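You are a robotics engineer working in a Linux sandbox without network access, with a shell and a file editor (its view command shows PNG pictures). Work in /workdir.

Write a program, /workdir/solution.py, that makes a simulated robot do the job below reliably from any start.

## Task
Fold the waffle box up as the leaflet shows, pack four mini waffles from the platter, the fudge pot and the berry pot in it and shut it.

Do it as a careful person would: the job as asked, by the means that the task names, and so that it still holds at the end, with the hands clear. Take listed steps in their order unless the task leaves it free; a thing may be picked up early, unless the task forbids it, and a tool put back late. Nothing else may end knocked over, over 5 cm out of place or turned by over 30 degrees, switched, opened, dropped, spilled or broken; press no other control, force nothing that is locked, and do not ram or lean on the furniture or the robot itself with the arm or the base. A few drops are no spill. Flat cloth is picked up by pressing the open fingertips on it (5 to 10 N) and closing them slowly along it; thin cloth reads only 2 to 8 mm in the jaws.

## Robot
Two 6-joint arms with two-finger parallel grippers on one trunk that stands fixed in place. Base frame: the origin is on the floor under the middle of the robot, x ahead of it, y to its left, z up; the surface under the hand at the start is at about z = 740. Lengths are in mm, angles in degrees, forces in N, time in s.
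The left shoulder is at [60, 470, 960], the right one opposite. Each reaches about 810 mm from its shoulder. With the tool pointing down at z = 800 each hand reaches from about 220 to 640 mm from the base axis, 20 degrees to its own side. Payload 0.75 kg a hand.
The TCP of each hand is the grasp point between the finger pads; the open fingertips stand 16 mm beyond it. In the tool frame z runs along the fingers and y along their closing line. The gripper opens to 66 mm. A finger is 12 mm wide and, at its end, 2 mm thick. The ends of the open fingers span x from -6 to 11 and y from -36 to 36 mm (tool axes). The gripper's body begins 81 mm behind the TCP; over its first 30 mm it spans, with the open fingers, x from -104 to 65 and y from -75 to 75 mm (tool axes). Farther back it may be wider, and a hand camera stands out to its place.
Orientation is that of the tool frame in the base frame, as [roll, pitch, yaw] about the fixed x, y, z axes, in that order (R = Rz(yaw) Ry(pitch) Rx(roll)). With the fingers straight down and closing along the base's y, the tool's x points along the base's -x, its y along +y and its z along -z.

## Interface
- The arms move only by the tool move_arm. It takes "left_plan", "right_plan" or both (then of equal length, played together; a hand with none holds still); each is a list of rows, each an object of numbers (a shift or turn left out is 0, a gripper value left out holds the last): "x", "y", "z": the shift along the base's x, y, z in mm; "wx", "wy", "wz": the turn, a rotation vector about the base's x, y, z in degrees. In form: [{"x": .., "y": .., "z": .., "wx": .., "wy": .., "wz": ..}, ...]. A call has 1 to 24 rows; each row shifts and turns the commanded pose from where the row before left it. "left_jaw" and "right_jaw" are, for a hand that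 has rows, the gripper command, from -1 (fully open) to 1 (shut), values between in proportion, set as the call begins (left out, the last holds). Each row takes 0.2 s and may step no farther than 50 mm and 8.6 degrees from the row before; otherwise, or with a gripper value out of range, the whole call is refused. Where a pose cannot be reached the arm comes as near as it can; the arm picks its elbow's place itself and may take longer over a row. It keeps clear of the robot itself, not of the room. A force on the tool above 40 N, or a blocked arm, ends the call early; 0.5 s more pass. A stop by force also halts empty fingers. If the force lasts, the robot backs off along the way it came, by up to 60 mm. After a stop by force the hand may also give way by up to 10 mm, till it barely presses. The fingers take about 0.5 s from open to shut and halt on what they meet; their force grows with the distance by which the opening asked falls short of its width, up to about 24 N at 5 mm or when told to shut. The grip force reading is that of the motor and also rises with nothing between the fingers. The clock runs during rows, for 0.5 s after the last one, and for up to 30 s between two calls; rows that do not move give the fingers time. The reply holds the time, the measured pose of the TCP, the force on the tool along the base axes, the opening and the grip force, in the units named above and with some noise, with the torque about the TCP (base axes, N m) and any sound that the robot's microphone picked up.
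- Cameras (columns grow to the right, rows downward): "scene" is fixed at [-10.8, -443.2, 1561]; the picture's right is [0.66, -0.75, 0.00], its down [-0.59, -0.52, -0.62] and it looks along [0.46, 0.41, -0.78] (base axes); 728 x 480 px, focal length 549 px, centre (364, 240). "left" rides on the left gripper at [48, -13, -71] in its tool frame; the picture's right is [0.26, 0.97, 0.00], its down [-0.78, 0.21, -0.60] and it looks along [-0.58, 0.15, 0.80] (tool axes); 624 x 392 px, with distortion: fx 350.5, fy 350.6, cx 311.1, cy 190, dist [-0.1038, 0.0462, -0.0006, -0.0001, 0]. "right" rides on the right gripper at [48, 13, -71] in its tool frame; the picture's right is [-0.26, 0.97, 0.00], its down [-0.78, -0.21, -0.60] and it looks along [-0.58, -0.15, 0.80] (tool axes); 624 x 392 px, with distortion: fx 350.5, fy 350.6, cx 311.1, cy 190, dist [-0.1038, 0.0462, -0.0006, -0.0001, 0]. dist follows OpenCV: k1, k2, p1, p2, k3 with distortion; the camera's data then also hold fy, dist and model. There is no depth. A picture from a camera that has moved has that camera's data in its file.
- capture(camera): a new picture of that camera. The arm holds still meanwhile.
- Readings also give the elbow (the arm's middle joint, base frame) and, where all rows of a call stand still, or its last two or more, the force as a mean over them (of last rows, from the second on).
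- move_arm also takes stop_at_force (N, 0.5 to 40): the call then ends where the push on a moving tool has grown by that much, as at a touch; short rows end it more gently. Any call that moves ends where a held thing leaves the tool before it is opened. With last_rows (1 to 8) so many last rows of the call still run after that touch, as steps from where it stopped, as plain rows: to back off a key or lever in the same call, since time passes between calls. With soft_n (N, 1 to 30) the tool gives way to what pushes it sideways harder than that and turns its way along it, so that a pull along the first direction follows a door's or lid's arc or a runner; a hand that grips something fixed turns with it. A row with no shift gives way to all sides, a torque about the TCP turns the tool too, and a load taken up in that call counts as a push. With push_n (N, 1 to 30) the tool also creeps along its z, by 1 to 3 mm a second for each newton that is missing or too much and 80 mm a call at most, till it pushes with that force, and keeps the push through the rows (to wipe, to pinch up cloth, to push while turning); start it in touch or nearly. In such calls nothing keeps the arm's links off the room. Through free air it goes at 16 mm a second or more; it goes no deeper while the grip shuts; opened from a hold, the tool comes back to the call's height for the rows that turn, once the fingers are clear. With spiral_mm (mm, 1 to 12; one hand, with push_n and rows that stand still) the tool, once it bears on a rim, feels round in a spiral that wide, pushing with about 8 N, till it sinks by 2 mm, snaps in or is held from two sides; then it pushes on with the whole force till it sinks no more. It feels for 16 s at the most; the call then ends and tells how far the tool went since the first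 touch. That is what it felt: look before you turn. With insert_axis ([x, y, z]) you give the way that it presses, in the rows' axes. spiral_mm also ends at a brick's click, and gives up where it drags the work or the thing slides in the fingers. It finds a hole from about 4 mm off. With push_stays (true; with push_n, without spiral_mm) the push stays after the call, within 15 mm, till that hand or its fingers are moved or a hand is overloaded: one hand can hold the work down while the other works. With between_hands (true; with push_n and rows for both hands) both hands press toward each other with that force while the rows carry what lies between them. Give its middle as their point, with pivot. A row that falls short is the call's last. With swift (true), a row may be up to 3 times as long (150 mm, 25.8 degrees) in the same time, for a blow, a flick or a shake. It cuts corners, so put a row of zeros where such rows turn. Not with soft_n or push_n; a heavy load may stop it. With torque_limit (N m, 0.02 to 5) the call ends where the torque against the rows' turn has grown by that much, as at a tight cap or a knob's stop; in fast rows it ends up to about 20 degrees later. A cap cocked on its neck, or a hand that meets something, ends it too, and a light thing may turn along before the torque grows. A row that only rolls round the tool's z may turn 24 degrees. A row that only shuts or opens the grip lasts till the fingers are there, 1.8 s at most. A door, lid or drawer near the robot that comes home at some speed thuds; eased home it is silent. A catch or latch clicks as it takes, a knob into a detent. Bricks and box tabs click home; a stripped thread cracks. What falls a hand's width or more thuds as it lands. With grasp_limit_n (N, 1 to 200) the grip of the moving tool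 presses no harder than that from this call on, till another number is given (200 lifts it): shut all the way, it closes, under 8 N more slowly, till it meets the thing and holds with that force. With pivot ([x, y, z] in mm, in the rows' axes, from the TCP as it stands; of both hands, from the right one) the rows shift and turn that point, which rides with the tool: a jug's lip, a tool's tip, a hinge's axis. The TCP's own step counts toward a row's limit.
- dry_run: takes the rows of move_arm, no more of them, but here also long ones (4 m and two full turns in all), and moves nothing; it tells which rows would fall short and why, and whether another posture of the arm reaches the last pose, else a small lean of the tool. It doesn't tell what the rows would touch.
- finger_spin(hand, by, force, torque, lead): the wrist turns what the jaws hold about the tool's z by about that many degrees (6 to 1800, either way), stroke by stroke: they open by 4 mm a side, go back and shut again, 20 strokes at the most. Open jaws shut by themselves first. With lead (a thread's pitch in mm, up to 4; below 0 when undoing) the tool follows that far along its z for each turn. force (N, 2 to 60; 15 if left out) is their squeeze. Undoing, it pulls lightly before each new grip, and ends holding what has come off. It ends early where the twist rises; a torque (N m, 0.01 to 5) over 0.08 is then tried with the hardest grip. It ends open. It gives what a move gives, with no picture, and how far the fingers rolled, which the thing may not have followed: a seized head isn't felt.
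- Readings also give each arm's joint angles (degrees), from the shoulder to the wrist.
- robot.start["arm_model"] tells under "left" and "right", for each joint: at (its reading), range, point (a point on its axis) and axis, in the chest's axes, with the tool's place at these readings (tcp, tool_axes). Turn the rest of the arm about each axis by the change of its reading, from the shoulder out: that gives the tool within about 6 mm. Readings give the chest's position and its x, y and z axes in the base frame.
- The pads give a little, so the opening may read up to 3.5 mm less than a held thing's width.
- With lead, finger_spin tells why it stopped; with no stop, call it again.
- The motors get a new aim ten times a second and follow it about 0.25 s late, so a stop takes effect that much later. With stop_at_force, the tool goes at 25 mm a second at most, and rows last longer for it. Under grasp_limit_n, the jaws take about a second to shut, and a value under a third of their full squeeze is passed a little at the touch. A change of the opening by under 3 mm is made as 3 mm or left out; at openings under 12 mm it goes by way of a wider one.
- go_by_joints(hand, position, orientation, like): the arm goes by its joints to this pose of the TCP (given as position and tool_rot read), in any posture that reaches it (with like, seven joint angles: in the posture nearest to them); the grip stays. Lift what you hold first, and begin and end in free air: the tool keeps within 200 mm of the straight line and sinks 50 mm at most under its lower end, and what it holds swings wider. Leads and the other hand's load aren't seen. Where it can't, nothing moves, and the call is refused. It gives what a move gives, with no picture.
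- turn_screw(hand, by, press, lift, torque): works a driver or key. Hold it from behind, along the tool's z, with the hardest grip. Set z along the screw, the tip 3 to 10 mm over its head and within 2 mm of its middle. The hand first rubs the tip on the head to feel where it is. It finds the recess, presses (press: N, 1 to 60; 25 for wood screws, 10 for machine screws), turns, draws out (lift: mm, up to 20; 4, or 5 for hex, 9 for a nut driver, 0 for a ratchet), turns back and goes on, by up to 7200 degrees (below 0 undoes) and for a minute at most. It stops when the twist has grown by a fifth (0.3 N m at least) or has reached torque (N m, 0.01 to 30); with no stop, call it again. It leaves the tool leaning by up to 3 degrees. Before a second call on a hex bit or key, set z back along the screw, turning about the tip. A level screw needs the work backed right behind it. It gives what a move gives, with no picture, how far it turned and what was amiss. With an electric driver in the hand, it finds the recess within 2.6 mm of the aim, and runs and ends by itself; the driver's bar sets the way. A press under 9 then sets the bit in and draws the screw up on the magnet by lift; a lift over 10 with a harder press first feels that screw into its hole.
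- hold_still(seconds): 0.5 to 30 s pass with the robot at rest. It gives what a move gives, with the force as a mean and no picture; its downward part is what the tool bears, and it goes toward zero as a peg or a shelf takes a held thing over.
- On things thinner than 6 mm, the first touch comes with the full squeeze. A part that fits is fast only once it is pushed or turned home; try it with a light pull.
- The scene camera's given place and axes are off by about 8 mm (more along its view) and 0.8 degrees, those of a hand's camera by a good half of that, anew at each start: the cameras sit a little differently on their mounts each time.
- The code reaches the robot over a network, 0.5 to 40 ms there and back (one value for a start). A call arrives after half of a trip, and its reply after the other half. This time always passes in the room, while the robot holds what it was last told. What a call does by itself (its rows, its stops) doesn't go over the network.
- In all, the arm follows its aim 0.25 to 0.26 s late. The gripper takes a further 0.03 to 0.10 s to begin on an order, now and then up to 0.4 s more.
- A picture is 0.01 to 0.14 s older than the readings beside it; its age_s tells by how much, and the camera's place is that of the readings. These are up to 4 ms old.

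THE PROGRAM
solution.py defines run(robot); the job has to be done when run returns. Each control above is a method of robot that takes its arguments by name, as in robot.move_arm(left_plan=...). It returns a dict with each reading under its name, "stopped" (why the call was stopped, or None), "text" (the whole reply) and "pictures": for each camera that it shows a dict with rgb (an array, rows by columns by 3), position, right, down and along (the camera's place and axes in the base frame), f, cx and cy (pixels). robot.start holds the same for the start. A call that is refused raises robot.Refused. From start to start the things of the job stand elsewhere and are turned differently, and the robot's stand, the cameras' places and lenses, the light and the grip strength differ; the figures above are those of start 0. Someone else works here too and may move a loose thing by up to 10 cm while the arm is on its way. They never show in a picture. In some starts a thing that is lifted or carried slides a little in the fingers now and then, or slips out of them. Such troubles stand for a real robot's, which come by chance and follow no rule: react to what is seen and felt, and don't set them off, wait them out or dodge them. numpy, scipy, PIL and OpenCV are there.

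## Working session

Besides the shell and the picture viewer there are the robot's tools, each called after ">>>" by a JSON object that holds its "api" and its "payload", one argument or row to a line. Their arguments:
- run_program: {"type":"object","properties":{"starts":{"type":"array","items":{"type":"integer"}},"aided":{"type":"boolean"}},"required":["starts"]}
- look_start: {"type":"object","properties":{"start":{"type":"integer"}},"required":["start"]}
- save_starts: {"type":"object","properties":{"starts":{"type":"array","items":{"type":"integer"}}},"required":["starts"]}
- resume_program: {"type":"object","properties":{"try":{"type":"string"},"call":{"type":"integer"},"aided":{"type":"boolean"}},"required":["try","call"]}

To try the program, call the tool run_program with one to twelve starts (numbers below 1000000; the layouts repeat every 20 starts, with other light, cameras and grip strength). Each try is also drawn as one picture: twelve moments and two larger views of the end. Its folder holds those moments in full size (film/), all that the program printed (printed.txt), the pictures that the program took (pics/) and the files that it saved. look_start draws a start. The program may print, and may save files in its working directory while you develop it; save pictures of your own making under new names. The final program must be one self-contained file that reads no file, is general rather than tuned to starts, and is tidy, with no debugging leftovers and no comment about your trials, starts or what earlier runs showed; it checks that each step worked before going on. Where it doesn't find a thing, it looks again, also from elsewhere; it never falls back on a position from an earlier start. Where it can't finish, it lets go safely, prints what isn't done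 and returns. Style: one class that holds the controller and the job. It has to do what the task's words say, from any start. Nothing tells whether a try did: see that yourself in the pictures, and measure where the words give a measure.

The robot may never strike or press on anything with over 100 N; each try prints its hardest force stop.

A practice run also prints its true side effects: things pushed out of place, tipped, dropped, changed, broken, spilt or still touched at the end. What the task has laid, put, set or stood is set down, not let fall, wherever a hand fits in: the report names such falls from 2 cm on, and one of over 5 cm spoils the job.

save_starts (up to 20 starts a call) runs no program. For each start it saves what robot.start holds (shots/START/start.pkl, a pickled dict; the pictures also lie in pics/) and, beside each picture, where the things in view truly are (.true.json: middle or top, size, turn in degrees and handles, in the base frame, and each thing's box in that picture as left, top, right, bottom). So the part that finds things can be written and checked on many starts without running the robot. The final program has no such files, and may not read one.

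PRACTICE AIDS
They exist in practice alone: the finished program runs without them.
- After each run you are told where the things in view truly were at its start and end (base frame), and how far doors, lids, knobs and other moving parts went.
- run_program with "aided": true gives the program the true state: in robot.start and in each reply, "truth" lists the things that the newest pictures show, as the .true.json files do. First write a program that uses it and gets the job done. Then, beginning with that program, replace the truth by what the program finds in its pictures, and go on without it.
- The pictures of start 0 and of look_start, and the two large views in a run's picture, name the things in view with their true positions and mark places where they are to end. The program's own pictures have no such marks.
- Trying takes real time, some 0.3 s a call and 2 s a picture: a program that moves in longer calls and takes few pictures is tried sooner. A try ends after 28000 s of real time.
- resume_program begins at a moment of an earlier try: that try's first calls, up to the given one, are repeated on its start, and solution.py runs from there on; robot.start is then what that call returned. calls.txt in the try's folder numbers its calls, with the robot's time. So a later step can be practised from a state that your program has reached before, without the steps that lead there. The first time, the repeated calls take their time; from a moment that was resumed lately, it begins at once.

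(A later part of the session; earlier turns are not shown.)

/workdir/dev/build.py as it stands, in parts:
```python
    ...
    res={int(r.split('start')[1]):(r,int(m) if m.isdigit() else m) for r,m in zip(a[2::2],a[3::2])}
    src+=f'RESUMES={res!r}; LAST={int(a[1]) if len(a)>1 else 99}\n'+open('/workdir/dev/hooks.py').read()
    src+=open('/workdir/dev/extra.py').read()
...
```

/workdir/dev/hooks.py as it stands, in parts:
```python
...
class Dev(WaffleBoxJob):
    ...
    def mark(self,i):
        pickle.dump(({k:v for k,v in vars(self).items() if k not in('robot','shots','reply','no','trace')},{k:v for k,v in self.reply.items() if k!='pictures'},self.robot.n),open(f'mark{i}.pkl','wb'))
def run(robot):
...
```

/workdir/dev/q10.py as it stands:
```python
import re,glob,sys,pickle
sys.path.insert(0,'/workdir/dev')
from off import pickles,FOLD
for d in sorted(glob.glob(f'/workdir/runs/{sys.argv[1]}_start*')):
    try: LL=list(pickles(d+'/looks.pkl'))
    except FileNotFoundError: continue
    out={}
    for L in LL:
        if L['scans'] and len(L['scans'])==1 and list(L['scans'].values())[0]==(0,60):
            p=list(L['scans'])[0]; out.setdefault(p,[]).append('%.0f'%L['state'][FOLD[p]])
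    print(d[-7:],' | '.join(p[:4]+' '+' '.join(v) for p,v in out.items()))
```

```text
start 106: the program ran to its end; ended at 1088 s after 516 calls; force stops 0; side effects: wx waffle is still touched; picture: runs/112_start106/film.png
truly, at the start (base frame, mm): waffle box middle [442.0, 42.0, 741.0], turned -23.0 degrees; mini waffle middle [461.0, -344.0, 758.0], turned -81.0 degrees; waffle box inside top [443.0, 44.0, 743.0], turned -23.0 degrees; mini waffle middle [376.0, -353.0, 758.0], turned -87.0 degrees; mini waffle middle [452.0, -260.0, 758.0], turned -86.0 degrees; mini waffle middle [366.0, -270.0, 758.0], turned -82.0 degrees; fudge pot middle [537.0, -251.0, 764.0], turned -75.0 degrees; berry pot middle [547.0, -334.0, 764.0], turned -95.0 degrees; waffle box left front ear middle [287.0, -25.0, 741.0], turned to -0.0 degrees (shut 90.0, open 0.0); waffle box left side middle [334.0, 88.0, 741.0], turned to 0.0 degrees (shut 90.0, open 0.0); waffle box front wall middle [394.0, -70.0, 741.0], turned to -0.0 degrees (shut 90.0, open 0.0); waffle box wall top middle [383.0, -97.0, 741.0], turned to -0.0 degrees (shut 90.0, open 0.0); waffle box inner wall middle [372.0, -123.0, 741.0], turned to 0.0 degrees (shut 90.0, open 0.0); waffle box left back ear middle [381.0, 200.0, 741.0], turned to 0.0 degrees (shut 90.0, open 0.0); waffle box right front ear middle [502.0, -116.0, 741.0], turned to -0.0 degrees (shut 90.0, open 0.0); platter middle [456.0, -302.0, 744.0], turned -84.0 degrees
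truly, at the end (base frame, mm): waffle box middle [372.0, -29.0, 741.0], turned 3.0 degrees; mini waffle middle [424.0, 10.0, 828.0], turned -87.0 degrees; mini waffle middle [376.0, -353.0, 758.0], turned -87.0 degrees; mini waffle middle [452.0, -260.0, 758.0], turned -86.0 degrees; fudge pot middle [537.0, -251.0, 764.0], turned -75.0 degrees; berry pot middle [547.0, -334.0, 764.0], turned -95.0 degrees; mini waffle middle [461.0, -344.0, 758.0], turned -81.0 degrees; waffle box right side middle [464.0, -24.0, 767.0], turned to 89.9 degrees (shut 90.0, open 0.0); waffle box right back ear middle [431.0, 68.0, 767.0], turned to 88.4 degrees (shut 90.0, open 0.0); waffle box back wall middle [367.0, 88.0, 757.0], turned to 36.4 degrees (shut 90.0, open 0.0); waffle box left back ear middle [305.0, 63.0, 767.0], turned to 87.3 degrees (shut 90.0, open 0.0); waffle box wall top middle [377.0, -122.0, 793.0], turned to 89.3 degrees (shut 90.0, open 0.0); waffle box right front ear middle [439.0, -119.0, 767.0], turned to 89.6 degrees (shut 90.0, open 0.0); waffle box inner wall middle [377.0, -118.0, 767.0], turned to 89.9 degrees (shut 90.0, open 0.0); waffle box front wall middle [377.0, -125.0, 767.0], turned to 89.4 degrees (shut 90.0, open 0.0); waffle box left side middle [281.0, -33.0, 767.0], turned to 90.4 degrees (shut 90.0, open 0.0)
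truly, parts that move: waffle box left front ear turns from 90 (shut) to 0 (open) degrees: -0 at the start, -18 to 146.1 on the way, 89.6 at the end; waffle box left side turns from 90 (shut) to 0 (open) degrees: 0 at the start, 0 to 144 on the way, 90.4 at the end; waffle box front wall turns from 90 (shut) to 0 (open) degrees: -0 at the start, -0.2 to 90.7 on the way, 89.4 at the end; waffle box wall top turns from 90 (shut) to 0 (open) degrees: -0 at the start, -0 to 98.5 on the way, 89.3 at the end; waffle box inner wall turns from 90 (shut) to 0 (open) degrees: 0 at the start, -1.5 to 103 on the way, 89.9 at the end; waffle box left back ear turns from 90 (shut) to 0 (open) degrees: 0 at the start, -18.3 to 146.2 on the way, 87.3 at the end; waffle box right front ear turns from 90 (shut) to 0 (open) degrees: -0 at the start, -17.2 to 145.8 on the way, 89.6 at the end; waffle box left lid wing turns from 90 (shut) to 0 (open) degrees: 0 at the start, -0.5 to 149.9 on the way, 89.7 at the end
FAILED 13 pack a waffle PicklingError("Can't pickle <function looks_baked at 0x7f02b1d2a980>: import of module '<r

start 107: the program ran to its end; ended at 1061 s after 495 calls; force stops 0; side effects: wx waffle is still touched; picture: runs/112_start107/film.png
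truly, at the start (base frame, mm): waffle box middle [439.0, 25.0, 741.0], turned 20.0 degrees; mini waffle middle [343.0, -276.0, 758.0], turned -80.0 degrees; waffle box inside top [439.0, 27.0, 743.0], turned 20.0 degrees; mini waffle middle [355.0, -359.0, 758.0], turned -85.0 degrees; mini waffle middle [440.0, -347.0, 758.0], turned -79.0 degrees; mini waffle middle [428.0, -264.0, 758.0], turned -84.0 degrees; fudge pot middle [513.0, -252.0, 764.0], turned -73.0 degrees; berry pot middle [525.0, -335.0, 764.0], turned -93.0 degrees; waffle box left side middle [329.0, -15.0, 741.0], turned to 0.0 degrees (shut 90.0, open 0.0); waffle box left back ear middle [287.0, 99.0, 741.0], turned to 0.0 degrees (shut 90.0, open 0.0); waffle box left front ear middle [372.0, -130.0, 741.0], turned to -0.0 degrees (shut 90.0, open 0.0); waffle box back wall middle [397.0, 140.0, 741.0], turned to -0.0 degrees (shut 90.0, open 0.0); waffle box front wall middle [482.0, -89.0, 741.0], turned to -0.0 degrees (shut 90.0, open 0.0); waffle box wall top middle [492.0, -116.0, 741.0], turned to -0.0 degrees (shut 90.0, open 0.0); platter middle [433.0, -306.0, 744.0], turned -82.0 degrees; waffle box left lid wing middle [254.0, 216.0, 741.0], turned to 0.0 degrees (shut 90.0, open 0.0)
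truly, at the end (base frame, mm): waffle box middle [362.0, -27.0, 741.0], turned 3.0 degrees; mini waffle middle [411.0, 13.0, 830.0], turned -86.0 degrees; waffle box inside top [362.0, -26.0, 743.0], turned 3.0 degrees; mini waffle middle [355.0, -359.0, 758.0], turned -85.0 degrees; mini waffle middle [440.0, -347.0, 758.0], turned -79.0 degrees; mini waffle middle [428.0, -264.0, 758.0], turned -84.0 degrees; fudge pot middle [514.0, -252.0, 764.0], turned -73.0 degrees; berry pot middle [525.0, -335.0, 764.0], turned -93.0 degrees; waffle box right side middle [454.0, -22.0, 767.0], turned to 90.0 degrees (shut 90.0, open 0.0); waffle box right back ear middle [420.0, 70.0, 767.0], turned to 88.3 degrees (shut 90.0, open 0.0); waffle box back wall middle [356.0, 89.0, 757.0], turned to 37.1 degrees (shut 90.0, open 0.0); waffle box left back ear middle [294.0, 63.0, 767.0], turned to 87.5 degrees (shut 90.0, open 0.0); waffle box wall top middle [368.0, -121.0, 793.0], turned to 88.0 degrees (shut 90.0, open 0.0); waffle box inner wall middle [367.0, -117.0, 768.0], turned to 91.2 degrees (shut 90.0, open 0.0); waffle box front wall middle [368.0, -124.0, 767.0], turned to 89.4 degrees (shut 90.0, open 0.0); waffle box left side middle [271.0, -33.0, 767.0], turned to 90.5 degrees (shut 90.0, open 0.0)
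truly, parts that move: waffle box left side turns from 90 (shut) to 0 (open) degrees: 0 at the start, 0 to 144.2 on the way, 90.5 at the end; waffle box left back ear turns from 90 (shut) to 0 (open) degrees: 0 at the start, -18.9 to 146.6 on the way, 87.5 at the end; waffle box left front ear turns from 90 (shut) to 0 (open) degrees: -0 at the start, -18.5 to 146.7 on the way, 89.6 at the end; waffle box back wall turns from 90 (shut) to 0 (open) degrees: -0 at the start, -0.6 to 37.1 on the way, 37.1 at the end; waffle box front wall turns from 90 (shut) to 0 (open) degrees: -0 at the start, -0.2 to 90.6 on the way, 89.4 at the end; waffle box wall top turns from 90 (shut) to 0 (open) degrees: -0 at the start, -0 to 98.4 on the way, 88 at the end; waffle box left lid wing turns from 90 (shut) to 0 (open) degrees: 0 at the start, -0.9 to 150.1 on the way, 89.8 at the end; waffle box lid flap turns from 90 (shut) to 0 (open) degrees: 0 at the start, -28.5 to 103.6 on the way, 60.9 at the end
FAILED 13 pack a waffle PicklingError("Can't pickle <function looks_baked at 0x7fb8c4776980>: import of module '<r

start 108: the program ran to its end; ended at 1153 s after 534 calls; force stops 0; side effects: wx waffle is still touched; picture: runs/112_start108/film.png
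truly, at the start (base frame, mm): waffle box middle [460.0, 90.0, 741.0], turned -9.0 degrees; mini waffle middle [465.0, -321.0, 758.0], turned -88.0 degrees; waffle box inside top [460.0, 91.0, 743.0], turned -9.0 degrees; mini waffle middle [381.0, -235.0, 758.0], turned -89.0 degrees; mini waffle middle [379.0, -319.0, 758.0], turned -94.0 degrees; mini waffle middle [467.0, -237.0, 758.0], turned -93.0 degrees; fudge pot middle [553.0, -238.0, 764.0], turned -82.0 degrees; berry pot middle [551.0, -322.0, 764.0], turned -102.0 degrees; waffle box left front ear middle [325.0, -13.0, 741.0], turned to -0.0 degrees (shut 90.0, open 0.0); waffle box left side middle [344.0, 108.0, 741.0], turned to 0.0 degrees (shut 90.0, open 0.0); waffle box front wall middle [441.0, -31.0, 741.0], turned to -0.0 degrees (shut 90.0, open 0.0); waffle box wall top middle [436.0, -60.0, 741.0], turned to -0.0 degrees (shut 90.0, open 0.0); waffle box inner wall middle [432.0, -88.0, 741.0], turned to 0.0 degrees (shut 90.0, open 0.0); platter middle [465.0, -279.0, 744.0], turned -91.0 degrees; waffle box left back ear middle [363.0, 228.0, 741.0], turned to 0.0 degrees (shut 90.0, open 0.0); waffle box right front ear middle [556.0, -49.0, 741.0], turned to -0.0 degrees (shut 90.0, open 0.0)
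truly, at the end (base frame, mm): waffle box middle [364.0, -29.0, 741.0], turned 3.0 degrees; mini waffle middle [417.0, 7.0, 832.0], turned -86.0 degrees; waffle box inside top [364.0, -27.0, 743.0], turned 3.0 degrees; mini waffle middle [379.0, -319.0, 758.0], turned -94.0 degrees; mini waffle middle [467.0, -237.0, 758.0], turned -93.0 degrees; fudge pot middle [553.0, -238.0, 764.0], turned -82.0 degrees; berry pot middle [551.0, -322.0, 764.0], turned -102.0 degrees; mini waffle middle [465.0, -321.0, 758.0], turned -88.0 degrees; waffle box right side middle [456.0, -25.0, 767.0], turned to 89.7 degrees (shut 90.0, open 0.0); waffle box right back ear middle [423.0, 68.0, 767.0], turned to 89.0 degrees (shut 90.0, open 0.0); waffle box back wall middle [359.0, 88.0, 757.0], turned to 35.9 degrees (shut 90.0, open 0.0); waffle box wall top middle [369.0, -123.0, 793.0], turned to 84.4 degrees (shut 90.0, open 0.0); waffle box left back ear middle [297.0, 62.0, 767.0], turned to 87.6 degrees (shut 90.0, open 0.0); waffle box inner wall middle [369.0, -119.0, 768.0], turned to 94.7 degrees (shut 90.0, open 0.0); waffle box front wall middle [369.0, -126.0, 767.0], turned to 89.5 degrees (shut 90.0, open 0.0); waffle box lid flap middle [350.0, 256.0, 897.0], turned to 61.1 degrees (shut 90.0, open 0.0)
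truly, parts that move: waffle box left front ear turns from 90 (shut) to 0 (open) degrees: -0 at the start, -18.5 to 146.7 on the way, 89.6 at the end; waffle box left side turns from 90 (shut) to 0 (open) degrees: 0 at the start, 0 to 144.2 on the way, 90.9 at the end; waffle box front wall turns from 90 (shut) to 0 (open) degrees: -0 at the start, -0.2 to 90.6 on the way, 89.5 at the end; waffle box wall top turns from 90 (shut) to 0 (open) degrees: -0 at the start, -0 to 98.2 on the way, 84.4 at the end; waffle box inner wall turns from 90 (shut) to 0 (open) degrees: 0 at the start, -1.5 to 108.4 on the way, 94.7 at the end; waffle box left back ear turns from 90 (shut) to 0 (open) degrees: 0 at the start, -18.8 to 146.7 on the way, 87.6 at the end; waffle box right front ear turns from 90 (shut) to 0 (open) degrees: -0 at the start, -19.4 to 146.1 on the way, 89.6 at the end; waffle box left lid wing turns from 90 (shut) to 0 (open) degrees: 0 at the start, -2.1 to 151 on the way, 90.3 at the end
FAILED 13 pack a waffle PicklingError("Can't pickle <function looks_baked at 0x7f39565fa980>: import of module '<r

start 109: the program ran to its end; ended at 1178 s after 561 calls; force stops 0; side effects: wx waffle is still touched; picture: runs/112_start109/film.png
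truly, at the start (base frame, mm): waffle box middle [380.0, 55.0, 741.0], turned -30.0 degrees; mini waffle middle [431.0, -255.0, 758.0], turned -86.0 degrees; waffle box inside top [381.0, 57.0, 743.0], turned -30.0 degrees; mini waffle middle [345.0, -264.0, 758.0], turned -82.0 degrees; mini waffle middle [354.0, -348.0, 758.0], turned -87.0 degrees; mini waffle middle [439.0, -339.0, 758.0], turned -81.0 degrees; fudge pot middle [516.0, -246.0, 764.0], turned -75.0 degrees; berry pot middle [525.0, -330.0, 764.0], turned -95.0 degrees; platter middle [434.0, -297.0, 744.0], turned -84.0 degrees; waffle box front wall middle [319.0, -51.0, 741.0], turned to -0.0 degrees (shut 90.0, open 0.0); waffle box wall top middle [305.0, -76.0, 741.0], turned to -0.0 degrees (shut 90.0, open 0.0); waffle box left front ear middle [218.0, 7.0, 741.0], turned to -0.0 degrees (shut 90.0, open 0.0); waffle box inner wall middle [291.0, -100.0, 741.0], turned to 0.0 degrees (shut 90.0, open 0.0); waffle box left side middle [279.0, 114.0, 741.0], turned to 0.0 degrees (shut 90.0, open 0.0); waffle box right front ear middle [420.0, -109.0, 741.0], turned to -0.0 degrees (shut 90.0, open 0.0); waffle box right side middle [482.0, -3.0, 741.0], turned to 0.0 degrees (shut 90.0, open 0.0)
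truly, at the end (base frame, mm): waffle box middle [365.0, -23.0, 741.0], turned 4.0 degrees; mini waffle middle [412.0, 16.0, 829.0], turned -86.0 degrees; waffle box inside top [365.0, -21.0, 743.0], turned 4.0 degrees; mini waffle middle [354.0, -348.0, 758.0], turned -87.0 degrees; mini waffle middle [439.0, -339.0, 758.0], turned -81.0 degrees; fudge pot middle [516.0, -246.0, 764.0], turned -75.0 degrees; berry pot middle [525.0, -330.0, 764.0], turned -95.0 degrees; mini waffle middle [431.0, -255.0, 758.0], turned -86.0 degrees; waffle box right side middle [456.0, -17.0, 767.0], turned to 90.2 degrees (shut 90.0, open 0.0); waffle box right back ear middle [421.0, 75.0, 767.0], turned to 88.3 degrees (shut 90.0, open 0.0); waffle box back wall middle [357.0, 94.0, 757.0], turned to 36.8 degrees (shut 90.0, open 0.0); waffle box wall top middle [372.0, -116.0, 793.0], turned to 85.7 degrees (shut 90.0, open 0.0); waffle box left back ear middle [296.0, 67.0, 767.0], turned to 87.7 degrees (shut 90.0, open 0.0); waffle box inner wall middle [371.0, -113.0, 768.0], turned to 93.4 degrees (shut 90.0, open 0.0); waffle box front wall middle [372.0, -120.0, 767.0], turned to 89.5 degrees (shut 90.0, open 0.0); waffle box left side middle [274.0, -30.0, 767.0], turned to 90.4 degrees (shut 90.0, open 0.0)
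truly, parts that move: waffle box front wall turns from 90 (shut) to 0 (open) degrees: -0 at the start, -0.2 to 90.6 on the way, 89.5 at the end; waffle box wall top turns from 90 (shut) to 0 (open) degrees: -0 at the start, -0 to 98.5 on the way, 85.7 at the end; waffle box left front ear turns from 90 (shut) to 0 (open) degrees: -0 at the start, -18.7 to 146.2 on the way, 89.6 at the end; waffle box inner wall turns from 90 (shut) to 0 (open) degrees: 0 at the start, -1.5 to 109.5 on the way, 93.4 at the end; waffle box left side turns from 90 (shut) to 0 (open) degrees: 0 at the start, 0 to 144.3 on the way, 90.4 at the end; waffle box right front ear turns from 90 (shut) to 0 (open) degrees: -0 at the start, -20.1 to 147.5 on the way, 89.7 at the end; waffle box right side turns from 90 (shut) to 0 (open) degrees: 0 at the start, 0 to 144.8 on the way, 90.2 at the end; waffle box left lid wing turns from 90 (shut) to 0 (open) degrees: 0 at the start, -2.4 to 150.2 on the way, 89.8 at the end
FAILED 13 pack a waffle PicklingError("Can't pickle <function looks_baked at 0x7f4fa1ffa980>: import of module '<r

start 110: the program ran to its end; ended at 1060 s after 508 calls; force stops 0; side effects: wx waffle is still touched; picture: runs/112_start110/film.png
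truly, at the start (base frame, mm): waffle box middle [459.0, 1.0, 741.0], turned 1.0 degrees; mini waffle middle [436.0, -268.0, 758.0], turned -99.0 degrees; waffle box inside top [459.0, 2.0, 743.0], turned 1.0 degrees; mini waffle middle [340.0, -340.0, 758.0], turned -100.0 degrees; mini waffle middle [351.0, -257.0, 758.0], turned -95.0 degrees; mini waffle middle [425.0, -351.0, 758.0], turned -94.0 degrees; fudge pot middle [521.0, -279.0, 764.0], turned -88.0 degrees; berry pot middle [511.0, -362.0, 764.0], turned -108.0 degrees; waffle box left side middle [342.0, -2.0, 741.0], turned to 0.0 degrees (shut 90.0, open 0.0); waffle box left front ear middle [345.0, -124.0, 741.0], turned to -0.0 degrees (shut 90.0, open 0.0); waffle box left back ear middle [340.0, 120.0, 741.0], turned to 0.0 degrees (shut 90.0, open 0.0); waffle box front wall middle [462.0, -122.0, 741.0], turned to -0.0 degrees (shut 90.0, open 0.0); waffle box wall top middle [463.0, -151.0, 741.0], turned to -0.0 degrees (shut 90.0, open 0.0); waffle box inner wall middle [463.0, -179.0, 741.0], turned to 0.0 degrees (shut 90.0, open 0.0); platter middle [430.0, -309.0, 744.0], turned -97.0 degrees; waffle box back wall middle [457.0, 123.0, 741.0], turned to -0.0 degrees (shut 90.0, open 0.0)
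truly, at the end (base frame, mm): waffle box middle [366.0, -21.0, 741.0], turned 4.0 degrees; mini waffle middle [417.0, 18.0, 829.0], turned -86.0 degrees; mini waffle middle [340.0, -340.0, 758.0], turned -100.0 degrees; mini waffle middle [425.0, -351.0, 758.0], turned -94.0 degrees; fudge pot middle [521.0, -279.0, 764.0], turned -88.0 degrees; berry pot middle [511.0, -362.0, 764.0], turned -108.0 degrees; mini waffle middle [436.0, -268.0, 758.0], turned -99.0 degrees; waffle box right side middle [458.0, -15.0, 767.0], turned to 89.8 degrees (shut 90.0, open 0.0); waffle box right back ear middle [422.0, 77.0, 767.0], turned to 88.5 degrees (shut 90.0, open 0.0); waffle box back wall middle [358.0, 96.0, 757.0], turned to 36.0 degrees (shut 90.0, open 0.0); waffle box wall top middle [373.0, -115.0, 793.0], turned to 87.6 degrees (shut 90.0, open 0.0); waffle box left back ear middle [297.0, 68.0, 767.0], turned to 87.4 degrees (shut 90.0, open 0.0); waffle box right front ear middle [435.0, -110.0, 767.0], turned to 89.6 degrees (shut 90.0, open 0.0); waffle box inner wall middle [373.0, -111.0, 768.0], turned to 91.5 degrees (shut 90.0, open 0.0); waffle box front wall middle [373.0, -118.0, 767.0], turned to 89.4 degrees (shut 90.0, open 0.0); waffle box left side middle [275.0, -28.0, 767.0], turned to 90.1 degrees (shut 90.0, open 0.0)
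truly, parts that move: waffle box left side turns from 90 (shut) to 0 (open) degrees: 0 at the start, 0 to 144.2 on the way, 90.1 at the end; waffle box left front ear turns from 90 (shut) to 0 (open) degrees: -0 at the start, -18.4 to 145.9 on the way, 89.6 at the end; waffle box left back ear turns from 90 (shut) to 0 (open) degrees: 0 at the start, -18.7 to 146.5 on the way, 87.4 at the end; waffle box front wall turns from 90 (shut) to 0 (open) degrees: -0 at the start, -0.2 to 90.6 on the way, 89.4 at the end; waffle box wall top turns from 90 (shut) to 0 (open) degrees: -0 at the start, -0 to 97.9 on the way, 87.6 at the end; waffle box inner wall turns from 90 (shut) to 0 (open) degrees: 0 at the start, -1.4 to 108.2 on the way, 91.5 at the end; waffle box back wall turns from 90 (shut) to 0 (open) degrees: -0 at the start, -0.7 to 36 on the way, 36 at the end; waffle box lid flap turns from 90 (shut) to 0 (open) degrees: 0 at the start, -28.8 to 104.5 on the way, 61.4 at the end
FAILED 13 pack a waffle PicklingError("Can't pickle <function looks_baked at 0x7fd2d6526980>: import of module '<r

start 111: the program ran to its end; ended at 1054 s after 502 calls; force stops 0; side effects: wx waffle is still touched; picture: runs/112_start111/film.png
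truly, at the start (base frame, mm): waffle box middle [412.0, 48.0, 741.0], turned -7.0 degrees; mini waffle middle [353.0, -316.0, 758.0], turned -101.0 degrees; waffle box inside top [412.0, 50.0, 743.0], turned -7.0 degrees; mini waffle middle [449.0, -245.0, 758.0], turned -100.0 degrees; mini waffle middle [438.0, -328.0, 758.0], turned -95.0 degrees; mini waffle middle [364.0, -233.0, 758.0], turned -96.0 degrees; fudge pot middle [535.0, -256.0, 764.0], turned -89.0 degrees; berry pot middle [523.0, -339.0, 764.0], turned -109.0 degrees; waffle box left front ear middle [280.0, -58.0, 741.0], turned to -0.0 degrees (shut 90.0, open 0.0); waffle box left side middle [296.0, 63.0, 741.0], turned to 0.0 degrees (shut 90.0, open 0.0); waffle box front wall middle [396.0, -73.0, 741.0], turned to -0.0 degrees (shut 90.0, open 0.0); platter middle [443.0, -286.0, 744.0], turned -98.0 degrees; waffle box wall top middle [393.0, -102.0, 741.0], turned to -0.0 degrees (shut 90.0, open 0.0); waffle box inner wall middle [389.0, -130.0, 741.0], turned to 0.0 degrees (shut 90.0, open 0.0); waffle box left back ear middle [311.0, 184.0, 741.0], turned to 0.0 degrees (shut 90.0, open 0.0); waffle box back wall middle [428.0, 170.0, 741.0], turned to -0.0 degrees (shut 90.0, open 0.0)
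truly, at the end (base frame, mm): waffle box middle [369.0, -29.0, 741.0], turned 3.0 degrees; mini waffle middle [415.0, 8.0, 833.0], turned -87.0 degrees; waffle box inside top [369.0, -28.0, 743.0], turned 3.0 degrees; mini waffle middle [449.0, -245.0, 758.0], turned -100.0 degrees; mini waffle middle [438.0, -328.0, 758.0], turned -95.0 degrees; mini waffle middle [353.0, -316.0, 758.0], turned -101.0 degrees; fudge pot middle [535.0, -256.0, 764.0], turned -89.0 degrees; waffle box right side middle [461.0, -24.0, 767.0], turned to 89.8 degrees (shut 90.0, open 0.0); waffle box right back ear middle [427.0, 68.0, 767.0], turned to 88.4 degrees (shut 90.0, open 0.0); waffle box back wall middle [362.0, 88.0, 757.0], turned to 36.8 degrees (shut 90.0, open 0.0); waffle box wall top middle [374.0, -123.0, 793.0], turned to 85.7 degrees (shut 90.0, open 0.0); waffle box left back ear middle [301.0, 61.0, 767.0], turned to 87.9 degrees (shut 90.0, open 0.0); waffle box inner wall middle [374.0, -119.0, 768.0], turned to 93.5 degrees (shut 90.0, open 0.0); waffle box front wall middle [375.0, -126.0, 767.0], turned to 89.5 degrees (shut 90.0, open 0.0); waffle box left side middle [278.0, -35.0, 767.0], turned to 89.9 degrees (shut 90.0, open 0.0); waffle box right lid wing middle [444.0, 178.0, 844.0], turned to 90.1 degrees (shut 90.0, open 0.0)
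truly, parts that move: waffle box left front ear turns from 90 (shut) to 0 (open) degrees: -0 at the start, -18.4 to 146.8 on the way, 89.6 at the end; waffle box left side turns from 90 (shut) to 0 (open) degrees: 0 at the start, 0 to 144.2 on the way, 89.9 at the end; waffle box front wall turns from 90 (shut) to 0 (open) degrees: -0 at the start, -0.2 to 90.7 on the way, 89.5 at the end; waffle box wall top turns from 90 (shut) to 0 (open) degrees: -0 at the start, -0 to 97.8 on the way, 85.7 at the end; waffle box inner wall turns from 90 (shut) to 0 (open) degrees: 0 at the start, -1.5 to 104.9 on the way, 93.5 at the end; waffle box left back ear turns from 90 (shut) to 0 (open) degrees: 0 at the start, -18.8 to 147.2 on the way, 87.9 at the end; waffle box back wall turns from 90 (shut) to 0 (open) degrees: -0 at the start, -0.6 to 37 on the way, 36.8 at the end; waffle box left lid wing turns from 90 (shut) to 0 (open) degrees: 0 at the start, -1.3 to 151.7 on the way, 90.7 at the end
FAILED 13 pack a waffle PicklingError("Can't pickle <function looks_baked at 0x7f08dcdfe980>: import of module '<r
```

```bash
cd /workdir; python3 - <<'E'
p='dev/hooks.py'; s=open(p).read()
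s=s.replace("if k not in('robot','shots','reply','no','trace')}","if k not in('robot','shots','reply','no','trace','load','packed')}")
open(p,'w').write(s)
E
for d in runs/112_start*; do echo "$d $(grep -E 'ERR|STOP|SHORT|REFUSED|GAVE' $d/log.txt | grep -v 'held thing left' | cut -c1-170)"; done; python3 dev/q10.py 112 | tail -14; sed -n '/EXTRA/,/== 9/p' runs/112_start103/log.txt
```

```text
runs/112_start100 
runs/112_start101 
runs/112_start102 
runs/112_start103 
runs/112_start104 
runs/112_start105 
runs/112_start106 
runs/112_start107 
runs/112_start108 
runs/112_start109 
runs/112_start110 
runs/112_start111 
tart100 near 14 26 41 | far  3 14 31 | wall 1 1 13 23
tart101 near 9 26 41 | far  7 14 31 | wall 1 2 10 21
tart102 near 10 27 41 | far  -1 4 12 30 | wall 1 3 17 28
tart103 near 11 24 38 | far  5 15 24 37 | wall 2 2 9 14 15 27
tart104 near 12 23 28 | far  11 26 37 | wall 3 3 12 20
tart105 near 8 29 | far  11 22 27 33 | wall 1 2 13 22
tart106 near 10 25 40 | far  10 27 | wall 0 3 9 14 26
tart107 near 11 28 | far  6 21 35 | wall 1 3 16 28
tart108 near 15 17 33 | far  7 24 38 | wall 1 3 13 24
tart109 near 9 23 28 | far  4 15 31 | wall 0 1 7 13 24
tart110 near 10 29 | far  4 11 32 | wall 1 3 13 24
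tart111 near 9 30 | far  6 17 30 | wall 2 3 14 23
EXTRA
  #406 t797 look l (360 53 -8) d(1.5 0.3 0.3|0) N=89/90 F=89/89 Nfe=90/90 fw=89/90 top=86/86 in=93/94 148:4 
  #410 hold l gap 1.7 lag [ 0.3 -1.2 -0.1]
  #415 t810 look  (427 115 10) d(1.0 0.9 -0.2|0) 174:3 
  #418 t813 look l (427 115 10) d(0.6 0.8 -0.3|0) 177:1 
  #423 hold l gap 1.7 lag [-1.3  0.6  0.4]
  #430 t831 look r (358 55 6) d(2.1 0.2 0.7|0) 120:4 
  #436 hold r gap 8.4 lag [ 0.5  0.4 -2.5]
  #440 t839 look l (360 49 -8) d(1.7 0.8 0.9|0) 187:6 
  #444 t845 look l (360 48 -8) d(1.5 -0.6 0.8|0) 149:3 
  #448 hold l gap 1.7 lag [ 0.1 -0.8 -0.4]
  #450 hold l gap 1.7 lag [-0.4 -1.9 -0.2]
  #457 t895 look l (359 49 -9) d(-0.3 -0.1 0.3|0) Nbe=88/87 153:2 
== 8 #457 t895 fold the far back ear in
  #461 t900 look l (359 49 -9) d(0.4 -0.0 0.4|0) 102:7 
  #467 hold l gap 2.0 lag [-0.4  0.4  0.4]
  #469 hold l gap 1.7 lag [-1.1 -0.5 -0.3]
  #476 t951 look l (360 49 -9) d(0.9 -0.1 -0.1|0) Fbe=88/87 114:1 
== 9 #476 t951 raise the back wall
```

```bash
cd /workdir; cat src/b_box.py src/z_main.py dev/build.py; awk 'length>100{print FILENAME":"FNR": "length}' src/*.py
```

```text
# ------------------------------------------------------------------------- the box's card

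HALF_CARD = 1.5
SIDE_HINGE, EAR_HINGE, END_HINGE, WING_HINGE = 91.7, 93.2, 96.7, 87.3
WALL, WALL_TOP, INNER_WALL, LID = 51.0, 6.8, 48.2, 183.2
SIDES = {-1: "near", 1: "far"}
ENDS = {-1: "front", 1: "back"}


def card_panels():
    """Each panel's parent, hinge point, hinge axis and convex outlines on the flat blank."""
    def strip(y0, half0, y1, half1, middle=0):
        return [(middle - half0, y0), (middle + half0, y0),
                (middle + half1, y1), (middle - half1, y1)]

    side = [(91.7, -93.2), (142.5, -93.2), (142.5, 93.2), (91.7, 93.2)]
    ear = [(95.4, 93.2), (140.6, 93.2), (140.6, 132.5), (130.3, 152.4), (95.4, 152.4)]
    wing = [(87.3, 154), (97.7, 157.8), (107.7, 165), (116.3, 175.4), (130, 201.7),
            (130, 307.2), (87.3, 323.7)]
    tabs = [strip(-202.6, 18, -205.6, 16, middle) for middle in (-50, 50)]
    panels = {
        "floor": (None, -END_HINGE * Y, X, [strip(-96.7, 91.7, 96.7, 91.7)]),
        "front wall": ("floor", -END_HINGE * Y, -X, [strip(-96.7, 93, -147.6, 93)]),
        "wall top": ("front wall", -147.6 * Y, -X, [strip(-147.6, 89, -154.4, 89)]),
        "inner wall": ("wall top", -154.4 * Y, -X, [strip(-154.4, 88.8, -202.6, 86)] + tabs),
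        "back wall": ("floor", END_HINGE * Y, X, [strip(96.7, 91.5, 147.8, 91.5)]),
        "lid": ("back wall", 147.8 * Y, X, [strip(147.8, 87.3, 331, 87.3)]),
        "flap": ("lid", 331 * Y, X, [strip(331, 82.3, 374, 70.4)])}
    for sx, which in SIDES.items():
        panels[f"{which} side"] = ("floor", sx * SIDE_HINGE * X, -sx * Y, [side * vec(sx, 1)])
        panels[f"{which} wing"] = ("lid", sx * WING_HINGE * X, -sx * Y, [wing * vec(sx, 1)])
        for sy, end in ENDS.items():
            panels[f"{which} {end} ear"] = (f"{which} side", sy * EAR_HINGE * Y, sy * X,
                                            [ear * vec(sx, sy)])
    return panels


def card_model():
    """The panels as convex plates (bounding planes) with points along their rims."""
    panels = card_panels()
    names = list(panels)
    carried = np.eye(len(names), dtype=bool)
    planes, plate_panel, rim = [], [], []
    for index, (parent, _, _, outlines) in enumerate(panels.values()):
        if parent:
            carried[index] |= carried[names.index(parent)]
        for outline in outlines:
            corners = np.c_[outline, np.zeros(len(outline))]
            faces = [(*Z, HALF_CARD), (*-Z, HALF_CARD)]
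            for a, b in zip(corners, np.roll(corners, -1, 0)):
                out = unit(np.cross(b - a, Z))
                out *= np.sign(out @ (a - corners.mean(0)))
                faces.append((*out, out @ a))
                count = int(np.linalg.norm(b - a) / 5.5)
                rim += [(index, *(a + (b - a) * (k + 0.5) / count), *out) for k in range(count)]
            planes.append(faces + faces[:9 - len(faces)][:1] * (9 - len(faces)))
            plate_panel.append(index)
    rim = np.array(rim)
    return SimpleNamespace(panels=panels, names=names, carried=carried, planes=np.array(planes),
                           plate_panel=plate_panel, rim_panel=rim[:, 0].astype(int),
                           rim=rim[:, 1:4], rim_out=rim[:, 4:])


CARD = card_model()

# The state that the pictures are fitted with: the box's x, y and yaw, its folds, and the errors
# of the scene camera (shift, turn) and of each arm (its footing's shift and tilt, its six
# joints, its camera's shift and turn).
BOX = slice(0, 3)
FOLDS = slice(3, 3 + len(CARD.names))
FOLD = {name: FOLDS.start + index for index, name in enumerate(CARD.names)}
ERRORS = {SCENE: slice(FOLDS.stop, FOLDS.stop + 6), LEFT: slice(FOLDS.stop + 6, FOLDS.stop + 23),
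          RIGHT: slice(FOLDS.stop + 23, FOLDS.stop + 40)}
STATE_SIZE = FOLDS.stop + 40


def posed_card(state):
    """The card in the base frame, with the motion that each entry of the state gives it."""
    origin = vec(state[0], state[1], TABLE + HALF_CARD)
    frames = {None: (turn(state[2] * Z), origin)}
    twists = [np.r_[0 * X, X], np.r_[0 * Y, Y], twist(Z, origin)]
    for name, (parent, point, axis, _) in CARD.panels.items():
        axes, shift = frames[parent]
        folded = axes @ turn(state[FOLD[name]] * axis)
        frames[name] = (folded, shift + (axes - folded) @ point)
        twists.append(twist(axes @ axis, shift + axes @ point))
    axes, shift = (np.array([frames[name][k] for name in CARD.names]) for k in (0, 1))
    normals = np.einsum("pij,pkj->pki", axes[CARD.plate_panel], CARD.planes[..., :3])
    own = axes[CARD.rim_panel]
    return SimpleNamespace(
        twists=np.array(twists), normals=normals,
        offsets=CARD.planes[..., 3] + np.einsum("pki,pi->pk", normals, shift[CARD.plate_panel]),
        rim=np.einsum("nij,nj->ni", own, CARD.rim) + shift[CARD.rim_panel],
        out=np.einsum("nij,nj->ni", own, CARD.rim_out), up=own[:, :, 2])


def hits_card(card, eye, points):
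    """Which of the rays from `eye` through `points` meet the card."""
    room = (card.offsets - card.normals @ eye).T[:, :, None].astype(np.float32)
    speed = (card.normals.transpose(1, 0, 2) @ (points - eye).T + 1e-9).astype(np.float32)
    time = room / speed
    return (np.where(speed < 0, time, 0).max(0) < np.where(speed > 0, time, 1e9).min(0)).any(0)


# ------------------------------------------------------------------------------- pictures

USUAL_PALETTE = vec(-0.23, -0.11, 5.05), 0.45


def project(camera, points):
    """Pixels of base-frame points; those out of view land outside the picture."""
    local = (points - camera.eye) @ camera.axes
    flat = local[..., :2] / np.maximum(local[..., 2:], 1e-3)
    radius = (flat ** 2).sum(-1, keepdims=True).clip(0, 2)
    k1, k2, p1, p2, k3 = camera.distortion
    gain = 1 + radius * (k1 + radius * (k2 + radius * k3)) + 2 * flat @ [[p2], [p1]]
    return (camera.centre + camera.focal * (flat * gain + radius * [p2, p1])).clip(-1e4, 1e4)


def sample(image, pixels):
    """The image's values at a grid of pixels; NaN outside it."""
    return cv2.remap(image, pixels.astype(np.float32), None, cv2.INTER_LINEAR,
                     borderValue=(np.nan,) * 4)


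def table_grid(x_range, y_range, step, height=0):
    xs, ys = np.meshgrid(np.arange(*x_range, step), np.arange(*y_range, step), indexing="ij")
    return np.stack([xs, ys, np.full(xs.shape, TABLE + height)], -1).astype(float)


def tones(rgb):
    """Redness, blueness and brightness of each pixel, as logarithms."""
    red, green, blue = np.log(cv2.GaussianBlur(rgb.astype(np.float32), (0, 0), 0.7) + 3).T
    return np.ascontiguousarray(np.stack([red - green, blue - green, (red + green) / 2]).T)


def hide_fingers(picture, gap):
    """Blank out the fingers in a hand camera's picture: they mirror the colours around them."""
    arm = linkage(picture.name, picture.joints)
    for side in (-1, 1):
        corners = [(x, side * (gap / 2 + y), z) for xs, ys, z in FINGER for x in xs for y in ys]
        pixels = project(picture, arm.tcp + corners @ arm.tool.T).astype(np.int32)
        cv2.fillConvexPoly(picture.tone, cv2.convexHull(pixels), (np.nan,) * 3)


def palette(camera, last):
    """The green table's tone and how much warmer the card is; `last` stands in for what is hidden."""
    seen = sample(camera.tone, project(camera, table_grid((300, 700), (-520, 520), 4)))
    lit = seen[seen[..., 2] > 4.2]
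    if len(lit) < 300 or (greenest := np.sort(lit[:, 0])[299]) > -0.05:
        return last
    table = np.median(lit[lit[:, 0] < greenest + 0.16], 0)
    warmth = (seen - table) @ (X - Y)
    card = warmth[(warmth > 0.27) & (warmth < 0.75)]
    return table, np.median(card) if len(card) > 300 else last[1]


def card_and_table(tone):
    """Warmth (0 on the table, 1 on the card), and which tones are card and which table."""
    red, blue, bright = np.moveaxis(tone, -1, 0)
    warmth = red - blue
    return (warmth, (warmth > 0.62) & (warmth < 2.2) & (bright > -1.1),
            (warmth < 0.28) & (red < 0.24) & (bright > -0.75))


def outline_offsets(card, camera, reach):
    """Seek the card's outline against the table within `reach` of where the model has it."""
    view = camera.eye - card.rim
    face = np.where(((view * card.up).sum(1) > 0) != ((view * card.out).sum(1) > 0), 1, -1)
    up = card.up * face[:, None]
    points = card.rim + HALF_CARD * up
    across = unit(np.cross(view, np.cross(card.up, card.out)))
    across *= np.sign((across * (card.out + up)).sum(1))[:, None]
    pixel = np.linalg.norm(view, axis=1) / camera.focal[0]
    pixels = project(camera, points)
    index = np.flatnonzero((np.abs(pixels - camera.centre) < camera.centre + 10).all(1))
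    for distance in (0.5, 4):
        beside = points[index] + distance * pixel[index, None] * across[index]
        index = index[~hits_card(card, camera.eye, beside)]
    if len(index) < 2:
        return None
    points, across, pixel, pixels = points[index], across[index], pixel[index], pixels[index]
    direction = project(camera, points + across * pixel[:, None]) - pixels
    limit = np.clip(reach / pixel, 2, 60)
    margin, half = 3, int(limit.max()) + 4
    offsets = np.arange(-half, half + 1.0)
    lines = sample(camera.tone, pixels[:, None] + offsets[:, None] * direction[:, None])
    warmth, is_card, is_table = card_and_table(lines)
    at = np.arange(margin - 1, len(offsets) - margin)
    inside, outside = at - margin + 1, at + margin
    level = (warmth[:, inside] + warmth[:, outside]) / 2
    above, below = warmth[:, at] - level, warmth[:, at + 1] - level
    crossing = is_card[:, inside] & is_table[:, outside] & (above >= 0) & (below < 0)
    place = np.where(crossing, offsets[at] + above / np.where(crossing, above - below, 1), 1e3)
    offset = place[np.arange(len(index)), np.abs(place).argmin(1)]
    found = np.abs(offset) <= limit
    ray = points - camera.eye
    over_table = camera.eye[0] + ray[:, 0] * (TABLE - camera.eye[2]) / ray[:, 2] > TABLE_EDGE
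    return SimpleNamespace(
        points=points, panel=CARD.rim_panel[index], offset=offset * pixel, found=found,
        noise=np.hypot(0.4 * pixel, 0.4), lever=np.c_[np.cross(points, across), across],
        wrong=~found & (is_table[:, half - margin] | is_card[:, half + margin] & over_table))


def aimed(picture, state):
    """A picture's camera with its errors taken out, and the motion that each error gives it."""
    error = state[ERRORS[picture.name]]
    if picture.name == SCENE:
        carrier, twists, eye, axes = np.eye(3), [], picture.eye, picture.axes
    else:
        read = linkage(picture.name, picture.joints)
        arm = linkage(picture.name, picture.joints + error[5:11], error)
        carrier, twists = arm.tool, [np.r_[0 * axis, axis] for axis in (X, Y, Z)]
        twists += [twist(axis, arm.points[0]) for axis in (X, Y)]
        twists += map(twist, arm.axes, arm.points)
        eye = arm.tcp + carrier @ read.tool.T @ (picture.eye - read.tcp)
        axes = read.tool.T @ picture.axes
    eye = eye + carrier @ error[-6:-3]
    twists += [np.r_[0 * axis, axis] for axis in carrier.T]
    twists += [twist(axis, eye) for axis in carrier.T]
    return SimpleNamespace(**{**vars(picture), "eye": eye, "twists": np.array(twists),
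                              "axes": carrier @ turn(error[-3:]) @ axes})


def fit_outline(pictures, start, expected, spread, reaches, ignored=()):
    """Fit the state to the card's outline; entries with no spread stay as they are."""
    state, free = start.copy(), spread > 0
    trusted = ~CARD.carried[:, [CARD.names.index(name) for name in ignored]].any(1)
    for reach in reaches:
        card, rows, offsets, noise = posed_card(state), [np.zeros((0, STATE_SIZE))], [[]], [[]]
        for picture in pictures:
            camera = aimed(picture, state)
            edge = outline_offsets(card, camera, reach)
            if edge:
                used = edge.found & trusted[edge.panel]
                row = np.zeros((used.sum(), STATE_SIZE))
                row[:, :FOLDS.stop] = edge.lever[used] @ card.twists.T
                row[:, FOLDS] *= CARD.carried[edge.panel[used]]
                row[:, ERRORS[picture.name]] = -edge.lever[used] @ camera.twists.T
                rows.append(row)
                offsets.append(edge.offset[used])
                noise.append(np.hypot(edge.noise[used], reach / 5))
        rows, offsets, noise = np.vstack(rows)[:, free], np.hstack(offsets), np.hstack(noise)
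        stiffness, change = spread[free] ** -2, np.zeros(free.sum())
        for _ in range(4):
            weighted = rows.T * (0.3 / (noise ** 2 + (offsets - rows @ change) ** 2))
            change = np.linalg.solve(weighted @ rows + np.diag(stiffness),
                                     weighted @ offsets + stiffness * (expected - state)[free])
        state[free] += change
    return state


def agreement(pictures, state):
    """How many points of the model's outline the pictures confirm, and how many they deny."""
    card, confirmed, denied = posed_card(state), 0.0, 0.0
    for picture in pictures:
        edge = outline_offsets(card, aimed(picture, state), 3)
        if edge:
            close = np.exp(-(edge.offset / edge.noise) ** 2 / 12)[edge.found]
            confirmed += close.sum()
            denied += edge.wrong.sum() + 0.5 * (1 - close).sum()
    return confirmed, denied


def search_table(picture, state, yaws):
    """The state with the box shifted and turned to where the picture shows its shape."""
    camera, cell = aimed(picture, state), 5
    table = table_grid((-250, 1150), (-700, 850), cell)
    _, is_card, is_table = card_and_table(sample(camera.tone, project(camera, table)))
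    seen = is_card.astype(np.float32) - is_table
    best, best_score = state, -np.inf
    for yaw in yaws:
        trial = state.copy()
        trial[2] = yaw
        around = table_grid(state[0] + vec(-420, 420), state[1] + vec(-420, 420), cell)
        shape = hits_card(posed_card(trial), camera.eye, around.reshape(-1, 3))
        shape = shape.reshape(around.shape[:2]).astype(np.uint8)
        template = 2.0 * shape - cv2.dilate(shape, np.ones((9, 9)))
        scores = cv2.matchTemplate(seen, template.astype(np.float32), cv2.TM_CCORR)
        if scores.max() > best_score:
            corner = np.unravel_index(scores.argmax(), scores.shape)
            trial[:2] += (table[corner] - around[0, 0])[:2]
            best, best_score = trial, scores.max()
    return best




def run(robot):
    WaffleBoxJob(robot).run()
"""build.py final | dev [LAST] [RUN STAGE]..."""
import sys,glob,pickle
a=sys.argv[1:]
src=''.join(open(f).read() for f in sorted(glob.glob('/workdir/src/[a-h]_*.py')))
if a[0]=='final': src+=open('/workdir/src/z_main.py').read()
else:
    res={int(r.split('start')[1]):(r,int(m) if m.isdigit() else m) for r,m in zip(a[2::2],a[3::2])}
    src+=f'RESUMES={res!r}; LAST={int(a[1]) if len(a)>1 else 99}\n'+open('/workdir/dev/hooks.py').read()
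    src+=open('/workdir/dev/extra.py').read()
    if any(isinstance(m,str) for r,m in res.values()): src+=open('/workdir/dev/trial.py').read()
    for r,m in res.values(): print('resume',r,'call',pickle.load(open(f'/workdir/runs/{r}/mark{m}.pkl','rb'))[2])
compile(src,'solution.py','exec'); open('/workdir/solution.py','w').write(src); print(src.count('\n'),'lines')
src/b_box.py:147: 102
src/e_ctl.py:124: 101
src/e_ctl.py:268: 101
src/e_ctl.py:277: 104
src/f_fold.py:16: 103
src/f_fold.py:22: 103
src/f_fold.py:264: 109
src/f_fold.py:266: 107
src/f_fold.py:289: 105
src/f_fold.py:333: 115
src/f_fold.py:334: 102
src/g_pack.py:65: 104
src/g_pack.py:173: 105
src/g_pack.py:176: 105
src/g_pack.py:177: 105
src/h_run.py:6: 104
```

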